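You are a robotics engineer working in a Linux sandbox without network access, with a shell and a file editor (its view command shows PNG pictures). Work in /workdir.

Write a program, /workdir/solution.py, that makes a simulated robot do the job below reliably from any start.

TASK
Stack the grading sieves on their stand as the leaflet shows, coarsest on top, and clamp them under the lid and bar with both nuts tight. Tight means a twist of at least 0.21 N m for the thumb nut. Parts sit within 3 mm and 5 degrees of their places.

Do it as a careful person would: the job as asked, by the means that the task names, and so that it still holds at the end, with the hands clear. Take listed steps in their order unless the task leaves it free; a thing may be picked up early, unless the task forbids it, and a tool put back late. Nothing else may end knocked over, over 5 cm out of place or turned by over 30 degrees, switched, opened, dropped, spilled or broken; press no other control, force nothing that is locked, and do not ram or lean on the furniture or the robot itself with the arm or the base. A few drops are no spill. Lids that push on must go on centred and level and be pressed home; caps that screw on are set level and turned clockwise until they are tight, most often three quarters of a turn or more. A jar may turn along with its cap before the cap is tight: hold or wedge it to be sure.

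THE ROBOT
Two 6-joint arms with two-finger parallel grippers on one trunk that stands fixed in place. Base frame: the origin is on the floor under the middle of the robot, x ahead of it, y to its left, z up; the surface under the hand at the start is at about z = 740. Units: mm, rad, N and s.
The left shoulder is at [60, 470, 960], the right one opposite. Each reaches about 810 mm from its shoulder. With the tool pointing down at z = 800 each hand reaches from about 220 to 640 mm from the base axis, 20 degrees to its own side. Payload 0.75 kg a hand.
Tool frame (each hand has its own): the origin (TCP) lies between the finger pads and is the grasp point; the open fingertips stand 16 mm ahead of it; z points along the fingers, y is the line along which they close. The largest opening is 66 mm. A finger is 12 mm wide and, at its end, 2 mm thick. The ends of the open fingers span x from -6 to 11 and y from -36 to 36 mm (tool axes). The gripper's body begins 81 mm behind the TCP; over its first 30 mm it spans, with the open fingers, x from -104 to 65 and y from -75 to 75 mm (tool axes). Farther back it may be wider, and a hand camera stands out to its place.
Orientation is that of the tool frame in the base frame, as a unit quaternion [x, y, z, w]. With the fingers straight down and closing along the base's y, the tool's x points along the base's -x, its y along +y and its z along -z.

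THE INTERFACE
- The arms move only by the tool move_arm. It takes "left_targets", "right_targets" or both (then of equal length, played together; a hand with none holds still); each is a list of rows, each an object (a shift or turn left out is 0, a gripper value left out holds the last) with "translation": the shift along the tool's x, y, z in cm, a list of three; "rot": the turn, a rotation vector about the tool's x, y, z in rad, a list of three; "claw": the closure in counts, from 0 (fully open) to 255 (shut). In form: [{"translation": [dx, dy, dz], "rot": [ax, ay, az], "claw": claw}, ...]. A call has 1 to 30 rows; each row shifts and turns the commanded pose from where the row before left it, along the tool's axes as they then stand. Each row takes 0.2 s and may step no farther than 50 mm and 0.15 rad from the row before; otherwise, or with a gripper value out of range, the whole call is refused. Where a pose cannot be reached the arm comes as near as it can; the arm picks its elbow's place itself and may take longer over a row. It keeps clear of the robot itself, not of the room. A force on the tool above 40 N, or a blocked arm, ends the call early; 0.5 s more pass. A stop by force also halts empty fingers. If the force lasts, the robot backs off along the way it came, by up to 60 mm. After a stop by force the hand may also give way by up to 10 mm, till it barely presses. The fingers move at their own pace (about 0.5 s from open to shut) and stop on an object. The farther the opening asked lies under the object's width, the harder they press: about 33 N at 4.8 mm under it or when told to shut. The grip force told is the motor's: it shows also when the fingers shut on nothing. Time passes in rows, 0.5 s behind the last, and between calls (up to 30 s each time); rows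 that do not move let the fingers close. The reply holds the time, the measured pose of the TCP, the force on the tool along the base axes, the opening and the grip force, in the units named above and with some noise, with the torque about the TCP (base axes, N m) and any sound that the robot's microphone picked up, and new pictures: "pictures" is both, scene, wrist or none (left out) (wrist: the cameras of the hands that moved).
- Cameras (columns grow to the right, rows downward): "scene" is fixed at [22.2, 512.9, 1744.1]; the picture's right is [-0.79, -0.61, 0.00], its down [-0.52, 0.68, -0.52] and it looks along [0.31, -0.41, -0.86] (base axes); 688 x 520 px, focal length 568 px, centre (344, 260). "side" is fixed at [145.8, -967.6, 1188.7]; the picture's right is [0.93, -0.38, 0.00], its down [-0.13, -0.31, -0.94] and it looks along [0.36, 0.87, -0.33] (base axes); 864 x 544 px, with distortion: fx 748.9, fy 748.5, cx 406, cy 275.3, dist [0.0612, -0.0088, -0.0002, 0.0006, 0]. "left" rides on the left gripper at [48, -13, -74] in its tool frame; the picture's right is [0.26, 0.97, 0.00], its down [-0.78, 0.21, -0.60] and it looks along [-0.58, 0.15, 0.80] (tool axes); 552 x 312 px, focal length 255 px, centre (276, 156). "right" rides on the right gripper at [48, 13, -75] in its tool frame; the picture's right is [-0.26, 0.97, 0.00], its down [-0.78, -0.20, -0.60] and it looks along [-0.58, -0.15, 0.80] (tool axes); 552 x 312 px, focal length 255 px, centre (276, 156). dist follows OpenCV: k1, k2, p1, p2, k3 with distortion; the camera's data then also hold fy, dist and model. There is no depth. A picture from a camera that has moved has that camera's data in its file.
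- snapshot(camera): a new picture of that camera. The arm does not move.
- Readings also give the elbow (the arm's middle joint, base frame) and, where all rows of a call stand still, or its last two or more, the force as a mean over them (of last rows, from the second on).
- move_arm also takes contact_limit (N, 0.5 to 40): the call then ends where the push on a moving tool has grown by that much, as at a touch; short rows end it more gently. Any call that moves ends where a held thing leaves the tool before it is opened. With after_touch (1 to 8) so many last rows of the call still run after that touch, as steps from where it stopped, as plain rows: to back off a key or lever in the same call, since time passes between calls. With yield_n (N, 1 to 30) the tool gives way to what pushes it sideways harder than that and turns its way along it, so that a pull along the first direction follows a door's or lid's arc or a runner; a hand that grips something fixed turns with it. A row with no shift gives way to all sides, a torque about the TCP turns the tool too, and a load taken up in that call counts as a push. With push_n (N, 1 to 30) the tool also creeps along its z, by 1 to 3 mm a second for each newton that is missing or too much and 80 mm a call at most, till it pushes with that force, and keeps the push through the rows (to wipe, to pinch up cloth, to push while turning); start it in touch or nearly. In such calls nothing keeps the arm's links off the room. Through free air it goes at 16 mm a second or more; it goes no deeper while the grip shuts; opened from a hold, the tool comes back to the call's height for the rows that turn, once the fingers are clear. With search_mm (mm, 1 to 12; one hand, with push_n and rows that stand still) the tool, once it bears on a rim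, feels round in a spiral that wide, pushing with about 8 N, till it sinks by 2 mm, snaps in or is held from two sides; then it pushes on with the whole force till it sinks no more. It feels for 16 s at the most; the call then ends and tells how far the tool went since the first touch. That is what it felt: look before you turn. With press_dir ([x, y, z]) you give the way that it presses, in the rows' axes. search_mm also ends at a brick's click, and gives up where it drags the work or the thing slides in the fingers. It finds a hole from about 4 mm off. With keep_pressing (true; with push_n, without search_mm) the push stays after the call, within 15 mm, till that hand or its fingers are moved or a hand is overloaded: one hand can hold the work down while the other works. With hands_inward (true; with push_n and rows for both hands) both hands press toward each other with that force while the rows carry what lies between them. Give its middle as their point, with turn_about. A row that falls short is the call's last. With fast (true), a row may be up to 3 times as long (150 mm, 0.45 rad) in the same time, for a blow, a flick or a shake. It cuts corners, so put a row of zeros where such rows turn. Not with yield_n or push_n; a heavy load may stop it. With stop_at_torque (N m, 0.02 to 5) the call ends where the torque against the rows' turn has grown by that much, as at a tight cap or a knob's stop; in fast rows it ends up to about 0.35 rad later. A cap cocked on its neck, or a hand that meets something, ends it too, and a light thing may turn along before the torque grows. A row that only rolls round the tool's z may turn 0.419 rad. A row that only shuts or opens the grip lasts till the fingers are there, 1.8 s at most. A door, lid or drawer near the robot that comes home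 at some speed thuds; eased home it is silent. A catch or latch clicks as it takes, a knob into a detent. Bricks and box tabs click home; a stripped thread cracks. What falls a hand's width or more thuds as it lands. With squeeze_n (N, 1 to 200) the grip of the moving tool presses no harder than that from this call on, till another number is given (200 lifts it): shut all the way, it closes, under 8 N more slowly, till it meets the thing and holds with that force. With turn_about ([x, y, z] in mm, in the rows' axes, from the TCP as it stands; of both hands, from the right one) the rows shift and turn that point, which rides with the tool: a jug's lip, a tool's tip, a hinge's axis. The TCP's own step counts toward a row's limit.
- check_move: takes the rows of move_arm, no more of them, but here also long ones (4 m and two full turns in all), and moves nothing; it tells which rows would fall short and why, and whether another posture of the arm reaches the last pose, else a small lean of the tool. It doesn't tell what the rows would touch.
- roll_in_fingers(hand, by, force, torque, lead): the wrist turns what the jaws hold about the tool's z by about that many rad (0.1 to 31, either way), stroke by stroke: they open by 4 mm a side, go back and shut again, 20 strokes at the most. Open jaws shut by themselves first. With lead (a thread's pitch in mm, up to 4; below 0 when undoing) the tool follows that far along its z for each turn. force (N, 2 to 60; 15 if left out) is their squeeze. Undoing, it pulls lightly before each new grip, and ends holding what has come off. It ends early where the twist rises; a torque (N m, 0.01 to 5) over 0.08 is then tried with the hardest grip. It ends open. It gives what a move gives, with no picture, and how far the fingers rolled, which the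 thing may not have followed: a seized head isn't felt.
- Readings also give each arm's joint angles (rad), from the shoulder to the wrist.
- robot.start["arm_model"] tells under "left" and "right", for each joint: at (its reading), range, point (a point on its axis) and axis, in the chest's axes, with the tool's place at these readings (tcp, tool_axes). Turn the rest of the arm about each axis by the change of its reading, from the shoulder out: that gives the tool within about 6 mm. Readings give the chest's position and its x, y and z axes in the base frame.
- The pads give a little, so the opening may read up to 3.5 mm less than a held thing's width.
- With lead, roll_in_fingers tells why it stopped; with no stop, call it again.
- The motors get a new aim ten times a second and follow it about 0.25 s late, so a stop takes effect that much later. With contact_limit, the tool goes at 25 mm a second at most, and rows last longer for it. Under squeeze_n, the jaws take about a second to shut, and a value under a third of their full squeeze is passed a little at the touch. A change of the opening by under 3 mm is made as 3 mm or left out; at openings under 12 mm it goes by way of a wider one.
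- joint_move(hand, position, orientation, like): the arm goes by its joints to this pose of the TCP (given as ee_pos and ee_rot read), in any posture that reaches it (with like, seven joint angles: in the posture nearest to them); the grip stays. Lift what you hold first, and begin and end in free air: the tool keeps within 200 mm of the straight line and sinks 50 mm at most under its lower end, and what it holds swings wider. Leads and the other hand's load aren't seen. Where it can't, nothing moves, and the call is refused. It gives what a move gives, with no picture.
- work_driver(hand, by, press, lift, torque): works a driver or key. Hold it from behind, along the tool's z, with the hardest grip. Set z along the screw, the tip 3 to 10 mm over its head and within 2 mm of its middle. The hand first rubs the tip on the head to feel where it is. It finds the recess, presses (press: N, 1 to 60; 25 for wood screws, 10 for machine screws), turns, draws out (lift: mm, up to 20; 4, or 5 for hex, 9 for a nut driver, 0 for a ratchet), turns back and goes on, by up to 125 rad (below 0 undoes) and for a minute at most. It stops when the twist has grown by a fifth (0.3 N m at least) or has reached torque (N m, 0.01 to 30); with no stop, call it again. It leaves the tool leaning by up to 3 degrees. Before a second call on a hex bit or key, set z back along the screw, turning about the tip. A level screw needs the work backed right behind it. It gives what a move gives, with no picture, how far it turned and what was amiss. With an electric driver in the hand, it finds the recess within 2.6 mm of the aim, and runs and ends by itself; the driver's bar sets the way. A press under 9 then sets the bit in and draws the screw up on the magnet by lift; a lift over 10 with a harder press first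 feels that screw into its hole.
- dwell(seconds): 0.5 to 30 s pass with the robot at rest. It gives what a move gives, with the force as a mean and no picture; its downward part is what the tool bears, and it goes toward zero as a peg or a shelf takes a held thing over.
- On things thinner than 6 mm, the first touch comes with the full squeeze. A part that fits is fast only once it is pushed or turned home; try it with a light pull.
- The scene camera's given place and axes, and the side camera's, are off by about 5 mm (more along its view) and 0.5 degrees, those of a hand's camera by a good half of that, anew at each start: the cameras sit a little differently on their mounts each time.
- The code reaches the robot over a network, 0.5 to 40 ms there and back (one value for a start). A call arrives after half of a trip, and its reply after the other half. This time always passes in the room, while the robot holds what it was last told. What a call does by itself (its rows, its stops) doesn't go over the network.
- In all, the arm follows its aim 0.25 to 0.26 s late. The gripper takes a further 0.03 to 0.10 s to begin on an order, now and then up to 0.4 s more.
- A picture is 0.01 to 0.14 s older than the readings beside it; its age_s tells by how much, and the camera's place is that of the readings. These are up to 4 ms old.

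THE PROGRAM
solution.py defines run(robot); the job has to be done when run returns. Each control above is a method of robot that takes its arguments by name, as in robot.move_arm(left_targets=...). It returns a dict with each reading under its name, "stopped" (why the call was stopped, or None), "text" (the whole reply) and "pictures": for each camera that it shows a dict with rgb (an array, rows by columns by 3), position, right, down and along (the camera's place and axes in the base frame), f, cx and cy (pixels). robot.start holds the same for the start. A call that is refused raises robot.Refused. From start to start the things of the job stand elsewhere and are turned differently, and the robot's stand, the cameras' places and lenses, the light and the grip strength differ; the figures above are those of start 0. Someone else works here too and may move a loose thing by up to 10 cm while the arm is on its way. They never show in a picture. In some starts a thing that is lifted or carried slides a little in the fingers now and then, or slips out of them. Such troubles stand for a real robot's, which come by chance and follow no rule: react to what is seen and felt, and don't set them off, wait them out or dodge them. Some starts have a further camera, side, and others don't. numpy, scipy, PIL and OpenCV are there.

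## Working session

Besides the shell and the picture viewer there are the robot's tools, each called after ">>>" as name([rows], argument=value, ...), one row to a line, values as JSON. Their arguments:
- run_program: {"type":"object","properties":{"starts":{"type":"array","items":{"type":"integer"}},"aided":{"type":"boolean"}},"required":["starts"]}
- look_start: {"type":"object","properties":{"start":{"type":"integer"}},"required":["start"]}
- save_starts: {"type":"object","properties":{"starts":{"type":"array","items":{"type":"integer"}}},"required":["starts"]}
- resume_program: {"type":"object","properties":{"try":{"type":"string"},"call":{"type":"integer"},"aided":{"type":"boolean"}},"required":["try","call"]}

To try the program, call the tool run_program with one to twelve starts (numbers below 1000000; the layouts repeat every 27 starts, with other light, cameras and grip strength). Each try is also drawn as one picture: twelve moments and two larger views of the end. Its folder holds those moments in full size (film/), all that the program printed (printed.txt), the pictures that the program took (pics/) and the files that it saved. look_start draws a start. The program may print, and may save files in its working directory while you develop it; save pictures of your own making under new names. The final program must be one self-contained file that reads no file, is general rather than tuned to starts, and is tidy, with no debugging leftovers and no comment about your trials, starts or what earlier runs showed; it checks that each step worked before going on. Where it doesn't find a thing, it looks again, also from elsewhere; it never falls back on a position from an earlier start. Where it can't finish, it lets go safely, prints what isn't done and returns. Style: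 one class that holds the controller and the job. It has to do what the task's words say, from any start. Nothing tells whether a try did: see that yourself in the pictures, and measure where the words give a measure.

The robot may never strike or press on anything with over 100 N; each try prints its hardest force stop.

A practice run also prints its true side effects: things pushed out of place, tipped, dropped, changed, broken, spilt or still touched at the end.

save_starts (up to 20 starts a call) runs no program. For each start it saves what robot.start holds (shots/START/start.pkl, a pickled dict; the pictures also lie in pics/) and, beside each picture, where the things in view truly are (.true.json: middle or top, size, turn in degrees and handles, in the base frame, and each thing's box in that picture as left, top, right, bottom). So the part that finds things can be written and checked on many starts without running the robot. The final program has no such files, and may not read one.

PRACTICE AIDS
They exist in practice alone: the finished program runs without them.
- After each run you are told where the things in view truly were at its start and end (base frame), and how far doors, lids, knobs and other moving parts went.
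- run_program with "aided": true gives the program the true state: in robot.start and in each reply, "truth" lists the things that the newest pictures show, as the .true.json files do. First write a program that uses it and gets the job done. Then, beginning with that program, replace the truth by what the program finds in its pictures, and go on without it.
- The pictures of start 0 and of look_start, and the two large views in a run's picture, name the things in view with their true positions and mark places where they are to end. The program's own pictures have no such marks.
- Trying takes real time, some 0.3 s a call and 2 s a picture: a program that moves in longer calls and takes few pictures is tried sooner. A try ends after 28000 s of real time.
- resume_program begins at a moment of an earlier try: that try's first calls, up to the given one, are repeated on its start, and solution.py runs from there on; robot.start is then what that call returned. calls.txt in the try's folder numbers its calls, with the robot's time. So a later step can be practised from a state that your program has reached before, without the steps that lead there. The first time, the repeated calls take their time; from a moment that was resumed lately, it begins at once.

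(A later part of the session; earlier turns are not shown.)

```bash
cd /workdir && cat src/d_vision.py
```

```text
    # ----- pictures -----

    def develop(self, reply, camera):
        """Turn a camera's picture into a view: balanced colours, colour labels and the fingers' mask."""
        picture = reply['pictures'][camera]
        rgb = cv2.GaussianBlur(picture['rgb'].astype(np.float32), (0, 0), 0.6)
        rgb *= self.white_balance(camera, rgb)
        view = SimpleNamespace(rgb=rgb, chroma=chroma(rgb), focal=picture['f'], arm=None,
                               centre=np.array([picture['cx'], picture['cy']]) - 0.5,
                               free=np.pad(np.ones(np.array(rgb.shape[:2]) - 6, np.uint8), 3))
        smooth = cv2.GaussianBlur(view.chroma, (0, 0), 0.5)
        view.label = np.linalg.norm(smooth[..., None, :] - np.float32(list(PAINTS.values())), axis=-1).argmin(-1)
        view.eye, view.axes = camera_pose(picture)
        for arm in self.arms:
            if arm.name == camera:
                view.arm, view.joints, view.width = arm, self.reading(arm), self.opening(arm)
                self.aim_view(view)
                self.mask_fingers(view)
        return view

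    def white_balance(self, camera, rgb):
        """The gains that give the table top its known colour, kept as a running median for each camera."""
        pixels = rgb[::3, ::3].reshape(-1, 3)
        pixels = pixels[(pixels[:, 1] > 45) & (pixels[:, 1] < 230)]
        ratios = pixels / pixels[:, 1:2]
        ratios = ratios[(ratios[:, 0] < 0.87) & (ratios[:, 2] < 0.93)]
        mode, near = TABLE_RGB, []
        for reach in (0.14, 0.1, 0.06, 0.06):
            near = ratios[np.linalg.norm(ratios - mode, axis=1) < reach]
            mode = np.median(near, 0) if len(near) else mode
        gains = self.gains.setdefault(camera, [])
        if len(near) > 300:
            gains.append(TABLE_RGB / mode)
        return np.float32(np.median(gains, 0) if gains else np.ones(3))

    def aim_view(self, view):
        """Place a hand's view by the present calibration."""
        arm = view.arm
        view.tcp, view.tool = forward(arm, view.joints + arm.error[:6])
        view.eye = view.tcp + view.tool @ (arm.mount[0] + arm.error[6:9])
        view.axes = view.tool @ from_vector(arm.error[9:]) @ arm.mount[1]

    def mask_fingers(self, view):
        covered = np.zeros_like(view.free)
        for side in (1, -1):
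            corners = finger(view.width, side)
            points = (corners[:, None] + np.linspace(0, 1, 25)[:, None, None, None] * (corners - corners[:, None]))
            pixels, depth = self.project(view, view.tcp + points.reshape(-1, 3) @ view.tool.T)
            cv2.fillConvexPoly(covered, cv2.convexHull(np.int32(pixels[depth > 8])), 1)
        dark = (view.label == LABELS.index('grey')) | (view.rgb.max(-1) < 45)
        view.free &= 1 - cv2.dilate(cv2.dilate(covered, np.ones((15, 15))) & dark | cv2.erode(covered, np.ones((15, 15))),
                                    np.ones((5, 5)))

    @staticmethod
    def project(view, points):
        seen = (points - view.eye) @ view.axes
        return seen[..., :2] / np.maximum(seen[..., 2:], 1) * view.focal + view.centre, seen[..., 2]

    def visible(self, view, points):
        pixels, depth = self.project(view, points)
        return (depth > 20) & (sample(view.free, np.clip(pixels, -5, 5000)) > 0)

    # ----- finding things in plan views -----

    def plan_view(self, views, height, paints):
        """The share of each group of paints at each cell of a level plane, and how well the cell was seen."""
        points = np.dstack([GRID_X, GRID_Y, np.full(GRID_X.shape, height)]).astype(np.float32)
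        shares, seen = np.zeros((len(paints),) + GRID_X.shape, np.float32), np.zeros(GRID_X.shape, np.float32)
        for view in views:
            pixels, depth = self.project(view, points)
            pixels = np.clip(pixels, -5, 5000).astype(np.float32)
            label = cv2.remap(np.uint8(view.label + 1) * view.free, pixels, None, cv2.INTER_NEAREST)
            steep = (view.eye[2] - height) / np.linalg.norm(points - view.eye, axis=-1)
            weight = np.where((label > 0) & (depth > 20) & (steep > 0.45), steep ** 6, 0)
            seen += weight
            for share, group in zip(shares, paints):
                share += weight * np.isin(label, [LABELS.index(paint) + 1 for paint in group])
        return shares / np.maximum(seen, 1e-6), seen

    def candidates(self, part, views, near=None, reach=130):
        """The likeliest poses of a part that lies on the table, best first."""
        paint = part.name if part.kind == 'sieve' else 'grey'
        height = (TABLE + BOARD) / 2 + (MIDDLE[part.kind] if part.kind != 'bar' else 18)
        (own, bare), seen = self.plan_view(views, height, [[paint], ['table', 'board']])
        seen = np.float32(seen > 0)
        if part.kind == 'sieve':
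            own, bare = cv2.dilate(own, np.ones((3, 3))) * seen, (1 - own) * seen
        yaws = np.arange(0, 180, 6) * DEG if part.kind in ('stand', 'bar') else [0.0]
        scores = []
        for yaw in yaws:
            score = 1
            for image, kernel in zip((own, bare), stencil(part.kind, yaw)):
                kernel = np.float32(kernel / kernel.sum())
                score = score * cv2.filter2D(image, -1, kernel) / (0.7 * cv2.filter2D(seen, -1, kernel) + 0.3)
            scores.append(score)
        best, which = np.max(scores, 0), np.argmax(scores, 0)
        if near is not None:
            best[np.hypot(GRID_X - near[0], GRID_Y - near[1]) > reach] = 0
        found = []
        while len(found) < 5 and best.max() > 0.3:
            cell = np.unravel_index(best.argmax(), best.shape)
            place = np.array([GRID_X[cell], GRID_Y[cell], 0.0])
            place[2] = self.surface(place) + (BAR_LIFT if part.kind == 'bar' else 0)
            found.append(SimpleNamespace(place=place, axes=turn(2, yaws[which[cell]]), score=float(best[cell])))
            best[np.hypot(GRID_X - place[0], GRID_Y - place[1]) < (25 if part.kind == 'nut' else 70)] = 0
        return found

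    # ----- fitting outlines -----

    def edges(self, view, part, place, axes, window):
        """Search along the part's outline for its edges: the points, their normals and their misses in pixels."""
        steps = np.arange(-window - 2, window + 2.1, 0.5)
        results, total = [], 0
        for test, outline in outlines(part, axes.T @ (view.eye - place)):
            total += len(outline)
            outline = outline @ axes.T
            outline[:, 0] += place
            outline = outline[self.visible(view, outline[:, 0])]
            if not len(outline):
                continue
            points = outline[:, 0]
            pixels = self.project(view, points)[0]
            along = unit(self.project(view, points + 0.1 * outline[:, 1])[0] - pixels)
            normals = along[:, ::-1] * [1, -1]
            normals *= np.sign(((self.project(view, points + 0.1 * outline[:, 2])[0] - pixels) * normals).sum(1))[:, None]
            across = pixels[:, None] + steps[:, None] * normals[:, None]
            rgb = sample(view.rgb, across)
            change = np.linalg.norm(rgb[:, 2:] - rgb[:, :-2], axis=2)
            if test in ('dark', 'light'):
                likeness = np.log(rgb.min(2) + 10) * (1 if test == 'light' else -1)
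            else:
                spread = 0.22 if test == 'grey' else 0.45
                likeness = np.maximum(1 - np.linalg.norm(sample(view.chroma, across) - PAINTS[test], axis=2) / spread, 0)
            drop = likeness[:, :-8] - likeness[:, 8:]
            before, peak, after = change[:, 2:-4], change[:, 3:-3], change[:, 4:-2]
            score = np.sqrt(peak) * np.minimum(drop, 0.8) * np.exp(-0.5 * (steps[4:-4] / window) ** 2)
            score *= (peak >= before) & (peak >= after) & (drop > 0.12) & (sample(view.free, across)[:, 4:-4] > 0)
            pick = np.arange(len(points)), score.argmax(1)
            miss = steps[4:-4][pick[1]] + 0.25 * (before - after)[pick] / np.minimum((before - 2 * peak + after)[pick], -1e-6)
            results.append(np.column_stack([points, normals, np.where(score[pick] > 0, miss, np.nan)]))
        results = np.vstack(results + [np.zeros((0, 6))])
        return results[:, :3], results[:, 3:5], results[:, 5], total

    def fit(self, view, part, guess, spread, search=12.0):
        """Refine a guessed pose on a view's edges. spread: the guess's shifts and turns that are still likely."""
        place, axes = guess.place, guess.axes
        offset = MIDDLE[part.kind] * UP
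        prior = np.linalg.inv(spread) if np.ndim(spread) == 2 else np.diag(1 / np.square(spread))
        widest = np.clip(search * view.focal / np.linalg.norm(place - view.eye), 3, 24)
        moved = np.zeros(6)
        for window in np.geomspace(widest, 2.5, 7):
            points, normals, miss, total = self.edges(view, part, place, axes, window)
            found = np.isfinite(miss)
            if found.sum() < 12:
                return None
            points, normals, miss = points[found], normals[found], miss[found]
            middle = place + axes @ offset
            pixels, depth = self.project(view, points)
            lever = np.column_stack([normals * view.focal, -((pixels - view.centre) * normals).sum(1)])
            lever = lever / depth[:, None] @ view.axes.T
            rows = np.hstack([lever, np.cross(points - middle, lever)])
            step, scale = np.zeros(6), window * 0.3
            for _ in range(6):
                weight = 1 / (1 + ((miss - rows @ step) / scale) ** 2) ** 2 / scale ** 2
                information = rows.T @ (rows * weight[:, None]) + prior
                step = np.linalg.solve(information, rows.T @ (weight * miss) - prior @ moved)
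            moved += step
            axes = from_vector(step[3:]) @ axes
            place = middle + step[:3] - axes @ offset
        good = (abs(miss - rows @ step) < 1.0).sum()
        return SimpleNamespace(place=place, axes=axes, middle=place + axes @ offset, doubt=np.linalg.inv(information),
                               match=good / len(found), share=good / total, view=view)

    # ----- calibration -----

    def remember(self, part, fit):
        """Keep where a hand's camera saw a resting part, as evidence for the calibration."""
        view = fit.view
        ray = view.axes.T @ (fit.middle - view.eye)
        doubt = view.axes.T @ fit.doubt[:3, :3] @ view.axes * 2 + np.outer(ray, ray) * 0.008 ** 2
        doubt += np.eye(3) * (0.5 ** 2 + ray @ ray * 0.002 ** 2)
        self.sightings.append(SimpleNamespace(view=SimpleNamespace(arm=view.arm, joints=view.joints), ray=ray,
                                              whiten=np.linalg.cholesky(np.linalg.inv(doubt)).T, mark=part.mark))

    def calibrate(self):
        """Find the joints' zero errors and the cameras' seats that make all the sightings agree."""
        marks = list({id(s.mark): s.mark for s in self.sightings}.values())
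        column = {id(mark): 24 + 3 * k for k, mark in enumerate(marks)}
        spread = np.tile(np.r_[np.array([1.5, 1.5, 2, 3, 3, 3]) * DEG, [2.0] * 3, [0.3 * DEG] * 3], 2)
        for softness in (30, 10, 4, 2.5, 2.5):
            size = 24 + 3 * len(marks)
            normal, right = np.zeros((size, size)), np.zeros(size)
            normal[:24, :24] = np.diag(spread ** -2)
            right[:24] = -np.concatenate([arm.error for arm in self.arms]) * spread ** -2
            for mark in marks:
                k = column[id(mark)]
                sure = np.array([100.0, 100.0, mark.doubt]) ** -2
                sure[2] /= 1 + ((mark.height - mark.point[2]) / mark.doubt / softness) ** 2
                normal[k:k + 3, k:k + 3] += np.diag(sure)
                right[k + 2] += sure[2] * (mark.height - mark.point[2])
            for sighting in self.sightings:
                view, arm, point = sighting.view, sighting.view.arm, sighting.mark.point
                self.aim_view(view)
                whiten = sighting.whiten @ view.axes.T
                miss = whiten @ (point - view.eye - view.axes @ sighting.ray)
                rows = whiten @ np.hstack([jacobian(arm, view.joints + arm.error[:6], point)[:3], view.tool,
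                                           np.cross(view.tool.T, point - view.eye).T, -np.eye(3)])
                weight = 1 / (1 + miss @ miss / softness ** 2)
                index = np.r_[12 * self.arms.index(arm) + np.arange(12), column[id(sighting.mark)] + np.arange(3)]
                normal[np.ix_(index, index)] += weight * rows.T @ rows
                right[index] += weight * rows.T @ miss
                sighting.miss = np.linalg.norm(miss)
            step = np.linalg.solve(normal, right)
            for k, arm in enumerate(self.arms):
                arm.error = arm.error + step[12 * k:12 * k + 12]
            for mark in marks:
                mark.point = mark.point + step[column[id(mark)]:][:3]
        self.doubt = np.sqrt(np.diag(np.linalg.inv(normal))[:24])

    # ----- knowing where things are -----

    def sight(self, view, part, guess, spread=(5, 5, 4, 0.08, 0.08, 0.06), search=10.0):
        """A fit that is good enough to trust, or None."""
        if not self.visible(view, guess.place + MIDDLE[part.kind] * UP + circle(12, 0, count=4)[:, 0]).any():
            return None
        fit = self.fit(view, part, guess, spread, search)
        if fit is None or fit.match < 0.5 or fit.share < 0.3:
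            return None
        if part.kind in ('pan', 'lid'):
            knob, disc = (np.median(sample(view.rgb, self.project(view, fit.place + ring[:, 0] @ fit.axes.T)[0]))
                          for ring in (circle(8, KNOB_TOP - 3), circle(32, LID_TOP)))
            if (knob < 0.55 * disc) != (part.kind == 'lid'):
                return None
        return fit

    def locate(self, part, views, near=None):
        """Search the views for a part that lies on the table; True if it was found."""
        best, most = [], 0.0
        for guess in self.candidates(part, views, near):
            others = [footprint(other) for other in self.things() if other is not part]
            if part.kind == 'nut' and prism_gap(guess.place, others).min(initial=99) < 4:
                continue
            spread = (6, 6, 4, 0.1, 0.1, 0.08) if part.kind != 'stand' else (6, 6, 2, 0.01, 0.01, 0.08)
            fits = [fit for fit in (self.sight(view, part, guess, spread) for view in views) if fit]
            evidence = guess.score * max((fit.share * fit.match for fit in fits), default=0)
            if evidence > most:
                best, most = fits, evidence
        if best:
            self.accept(part, best, anew=True)
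        return bool(best)

    def accept(self, part, fits, anew=False):
        """Take a part's pose from its surest fit, and let the hands' fits count toward the calibration."""
        fit = min(fits, key=lambda fit: np.trace(fit.doubt[:3, :3]) + (0 if fit.view.arm else 100))
        if anew or part.mark is None or apart(fit.middle, part.mark.point) > 8:
            part.mark = SimpleNamespace(point=fit.middle, height=fit.middle[2], doubt=50.0)
        part.place, part.axes = fit.place, fit.axes
        self.rest_mark(part)
        for fit in fits:
            if fit.view.arm:
                self.remember(part, fit)

    def rest_mark(self, part):
        """Tell the calibration how high a part must lie, where that is known."""
        reach = {'nut': NUT_RADIUS, 'bar': 0, 'stand': 0}.get(part.kind, RADIUS - 3)
        low, high = self.surface(part.place, -0.3 * reach), self.surface(part.place, reach)
        rest = (low + high) / 2 + (BAR_LIFT if part.kind == 'bar' else 0)
        if abs(part.place[2] - rest) < 12:
            part.mark.height = rest + MIDDLE[part.kind]
            part.mark.doubt = 1.0 if low == high and self.room else 4.0

    def sweep(self, arm):
        """Views of the table from all over an arm's side."""
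        self.take_turn(arm)
        views = []
        for pose in SURVEY:
            self.travel(arm, self.posture(arm, *pose))
            views.append(self.look(arm))
        return views

    def survey(self):
        """Calibrate the arms on the sieves, then find everything and map the room."""
        for arm in self.arms:
            place, axes = self.pose(arm)
            self.move(arm, [inverse(arm, place + max(1035 - place[2], 0) * UP, axes), self.posture(arm, 15, 250, 1040)])
            arm.parked = True
        views = [view for arm in self.arms for view in self.sweep(arm)]
        self.understand(views, [self.overlook()])

    def understand(self, views, fixed):
        for part in self.layers[1:7]:
            fits = [self.sight(view, part, guess, (15, 15, 15, 0.1, 0.1, 0.01), 12.0) for view in views
                    if (view.label == LABELS.index(part.name)).sum() > 150 for guess in self.candidates(part, [view])[:1]]
            fits = [fit for fit in fits if fit]
            if fits:
                point = np.median([fit.middle for fit in fits], 0)
                part.mark = SimpleNamespace(point=point, height=BOARD - 1 + MIDDLE['sieve'], doubt=3.0)
                for fit in fits:
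                    self.remember(part, fit)
        for _ in range(2):
            self.calibrate()
            self.sightings = []
            for view in views:
                self.aim_view(view)
            for part in [self.stand] + self.parts:
                part.place = None
            for part in [self.stand] + self.parts:
                self.locate(part, views) or self.locate(part, fixed)
            self.map_room(views + fixed)
        self.calibrate()
        for part in self.things():
            part.place = part.mark.point - MIDDLE[part.kind] * part.axes[:, 2]
```

```bash
cd /workdir && cat rec.py vt.py build.py tools.py exp_survey.py solution.py t10.py
```

```text
"""development recorder: runs a copy of a job file and pickles every call"""
import pickle, shutil, importlib.util, time, traceback
class Recorder:
    def __init__(s,robot):
        s.robot=robot; s.start=robot.start; s.Refused=robot.Refused; s.f=open('log.pkl','wb'); s.n=0; pickle.dump(('start',{},robot.start),s.f)
    def __getattr__(s,name):
        def call(**kw):
            try: r=getattr(s.robot,name)(**kw)
            except s.Refused as e: pickle.dump((name,kw,str(e)),s.f); s.f.flush(); raise
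            s.n+=1; pickle.dump((name,kw,r),s.f); s.f.flush(); return r
        return call
def module(path):
    spec=importlib.util.spec_from_file_location('job',path); m=importlib.util.module_from_spec(spec); spec.loader.exec_module(m); return m
def run(path,robot):
    shutil.copy(path,'job.py'); t=time.time(); c=time.process_time()
    try: module('job.py').run(Recorder(robot))
    finally: print('real %.0f s cpu %.0f s'%(time.time()-t,time.process_time()-c))
def read(run):
    import glob
    f=open(sorted(glob.glob(f'/workdir/runs/{run}*'))[-1]+'/log.pkl','rb'); L=[]
    while True:
        try: L.append(pickle.load(f))
        except EOFError: return L
"vision test bench"
import rec, tools, time, sys
from tools import save, grid, label, up
exec(open('/workdir/build.py').read()); exec(compile(open('/workdir/job.py').read(),'/workdir/job.py','exec')); np.set_printoptions(suppress=True,precision=1,linewidth=200)
V=lambda start: SieveStacker(SimpleNamespace(start=start))
COL=np.array([[40,90,60],[220,180,130],[128,128,128],[150,60,200],[40,80,230],[0,220,0],[240,220,0],[255,130,0],[230,0,0]],'u1')
def views_of(run):
    L=rec.read(run); v=V(L[0][2]); out=[]
    for n,k,r in L:
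        if 'left_width' in r: v.now=r
        for c in r['pictures']:
            if c!='side': w=v.develop(r,c); w.name=c; out.append(w)
    T={(t['name'],tuple(t['centre'])):t for n,k,r in L for t in r.get('truth',[])}
    return v,out,list(T.values())
def overlay(v,view,part,pose,im,k,col=(255,0,255)):
    for t,o in outlines(part,pose.axes.T@(view.eye-pose.place)):
        for u in (v.project(view,o[:,0]@pose.axes.T+pose.place)[0]+.5)*k-.5:
            if abs(u).max()<5000: cv2.circle(im,tuple(int(round(a)) for a in u),0 if k<2 else 1,col,-1)
HALF=dict(sieve=14.5,pan=14.5,lid=12.5,bar=5,nut=8,stand=114.5)
def error(T,part):
    if part.place is None: return None
    c=part.place+HALF[part.kind]*(part.axes[:,2] if part.kind!='stand' else UP)
    T=[t for t in T if t['name'].split()[-1]==part.kind]
    if not T: return None
    t=min(T,key=lambda t:apart(t['centre'],c)); return c-t['centre'],t
def roomimage(v):
    r=v.room; im=np.zeros(r.inside.shape+(3,),'u1'); im[r.inside>0]=(40,90,60); im[r.on_board>0]=(220,180,130); im[r.taken]//=2; im[...,2]=np.where(r.height>0,(r.height-740).clip(0,255),im[...,2]); im[r.walls<0]=(90,0,0)
    cells=np.dstack([GRID_X,GRID_Y])
    for p in v.things(): im[prism_gap(cells,footprint(p))[...,0]<0]=COL[LABELS.index(p.name)] if p.kind=='sieve' else (255,255,255) if p.kind!='nut' else (255,0,255)
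    return im[::-1,::-1]
import glob
open('/workdir/job.py','w').write(''.join(open(f).read() for f in sorted(glob.glob('/workdir/src/*.py'))))
import pickle, json, numpy as np, cv2
from PIL import Image
def load(n): return pickle.load(open(f'/workdir/shots/{n}/start.pkl','rb'))
def truth(n,c='scene'): return json.load(open(f'/workdir/shots/{n}/pics/000_{c}.true.json'))['things']
def save(name,rgb): Image.fromarray(np.ascontiguousarray(rgb).astype(np.uint8)).save(f'/workdir/v/{name}.png')
def up(rgb,k,interp=cv2.INTER_CUBIC): return cv2.resize(rgb,None,fx=k,fy=k,interpolation=interp)
def grid(ims,cols):
    h=max(i.shape[0] for i in ims); w=max(i.shape[1] for i in ims)
    rows=(len(ims)+cols-1)//cols
    out=np.zeros((rows*h,cols*w,3),np.uint8)
    for k,i in enumerate(ims):
        r,c=divmod(k,cols); out[r*h:r*h+i.shape[0],c*w:c*w+i.shape[1]]=i
    return out
def label(im,t):
    im=np.ascontiguousarray(im); cv2.putText(im,str(t),(4,18),0,0.6,(255,0,255),2); return im
def runlog(name): return pickle.load(open(f'/workdir/runs/{name}/log.pkl','rb'))
exec(open('/workdir/src/a_kin.py').read())
class Job:
    def __init__(self, robot):
        self.robot=robot; self.now=robot.start
        self.arms=[SimpleNamespace(name=n,sign=s,shoulder=np.array([60.,-470.*s,960.]),offset=np.zeros(6)) for n,s in (('left',-1),('right',1))]
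        for a in self.arms: a.aim=self.reading(a); a.sent=self.read_pose(a)
    def reading(self,arm): return np.array(self.now[arm.name+'_joint angles'])[DRIVEN]
    def read_pose(self,arm): return np.array(self.now[arm.name+'_ee_pos']),Rotation.from_quat(self.now[arm.name+'_ee_rot']).as_matrix()
    def drive(self,arm,aims,step=40,still=0,**opt):
        rows=[]
        for aim in aims:
            P,R=forward(arm,np.linspace(arm.aim,aim,21)); dist=np.linalg.norm(np.diff(P,axis=0),axis=1).max()*20; ang=np.linalg.norm(to_vector(R[:-1].transpose(0,2,1)@R[1:]),axis=1).max()*20
            n=int(max(dist/step,ang/.14))+1
            for p,R in zip(*forward(arm,np.linspace(arm.aim,aim,n+1)[1:])):
                rows.append({'translation':list(arm.sent[1].T@(p-arm.sent[0])/10),'rot':list(to_vector(arm.sent[1].T@R))}); arm.sent=p,R
            arm.aim=aim
        rows+=[{'rot':[0,0,0]}]*still
        for k in range(0,len(rows),30):
            self.now=self.robot.move_arm(**{arm.name+'_targets':rows[k:k+30]},**(opt if k+30>=len(rows) else {}))
            if self.now['stopped']: print('STOP',self.now['stopped'])
    def polar(self,arm,az,r,z,yaw,lean,bank):
        a=arm.sign*az*DEG; p=arm.shoulder+r*level(a); p[2]=z
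        return inverse(arm,p,pointing(a+arm.sign*yaw*DEG,lean*DEG,arm.sign*bank*DEG))
    def run(self):
        for arm in self.arms:
            p,R=forward(arm,arm.aim); p[2]=max(p[2],1040); self.drive(arm,[inverse(arm,p,R),self.polar(arm,-20,260,1040,0,0,0)])
        self.robot.snapshot(camera='scene')
        for arm in self.arms:
            for v in [(-22,300,1030,15,-10,0),(5,270,1030,0,-10,0),(30,300,1030,-20,-10,15),(55,340,1030,0,-10,0),(55,480,1030,-80,0,15),(35,520,1030,-150,0,0),(5,480,1020,-70,0,-15),(0,500,1020,90,0,0),(-20,260,1040,0,0,0)]:
                q=self.polar(arm,*v)
                if q is None: print('unreach',v); continue
                self.drive(arm,[q],still=2,pictures='wrist')
def run(robot): Job(robot).run()
import sys; sys.path.insert(0,'/workdir')
import rec
def run(robot): rec.run('/workdir/exp_survey.py',robot)
from vt import *
ims=[]
for s in sys.argv[1:]:
    t0=time.process_time(); v,W,T=views_of(s); H=[w for w in W if w.arm][2:]
    v.understand(H,[w for w in W if not w.arm][-1:])
    print(s,'n',[sum(x.view.arm is a for x in v.sightings) for a in v.arms],'miss',np.percentile([x.miss for x in v.sightings],[50,90,100]),'cpu %.1f'%(time.process_time()-t0))
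    print('   ',*[p.name[:3]+(str(np.round(error(T,p)[0]).astype(int)) if error(T,p) else ' NONE') for p in [v.stand]+v.parts])
    ims.append(label(roomimage(v).copy(),s))
save('a',grid(ims,3))
```

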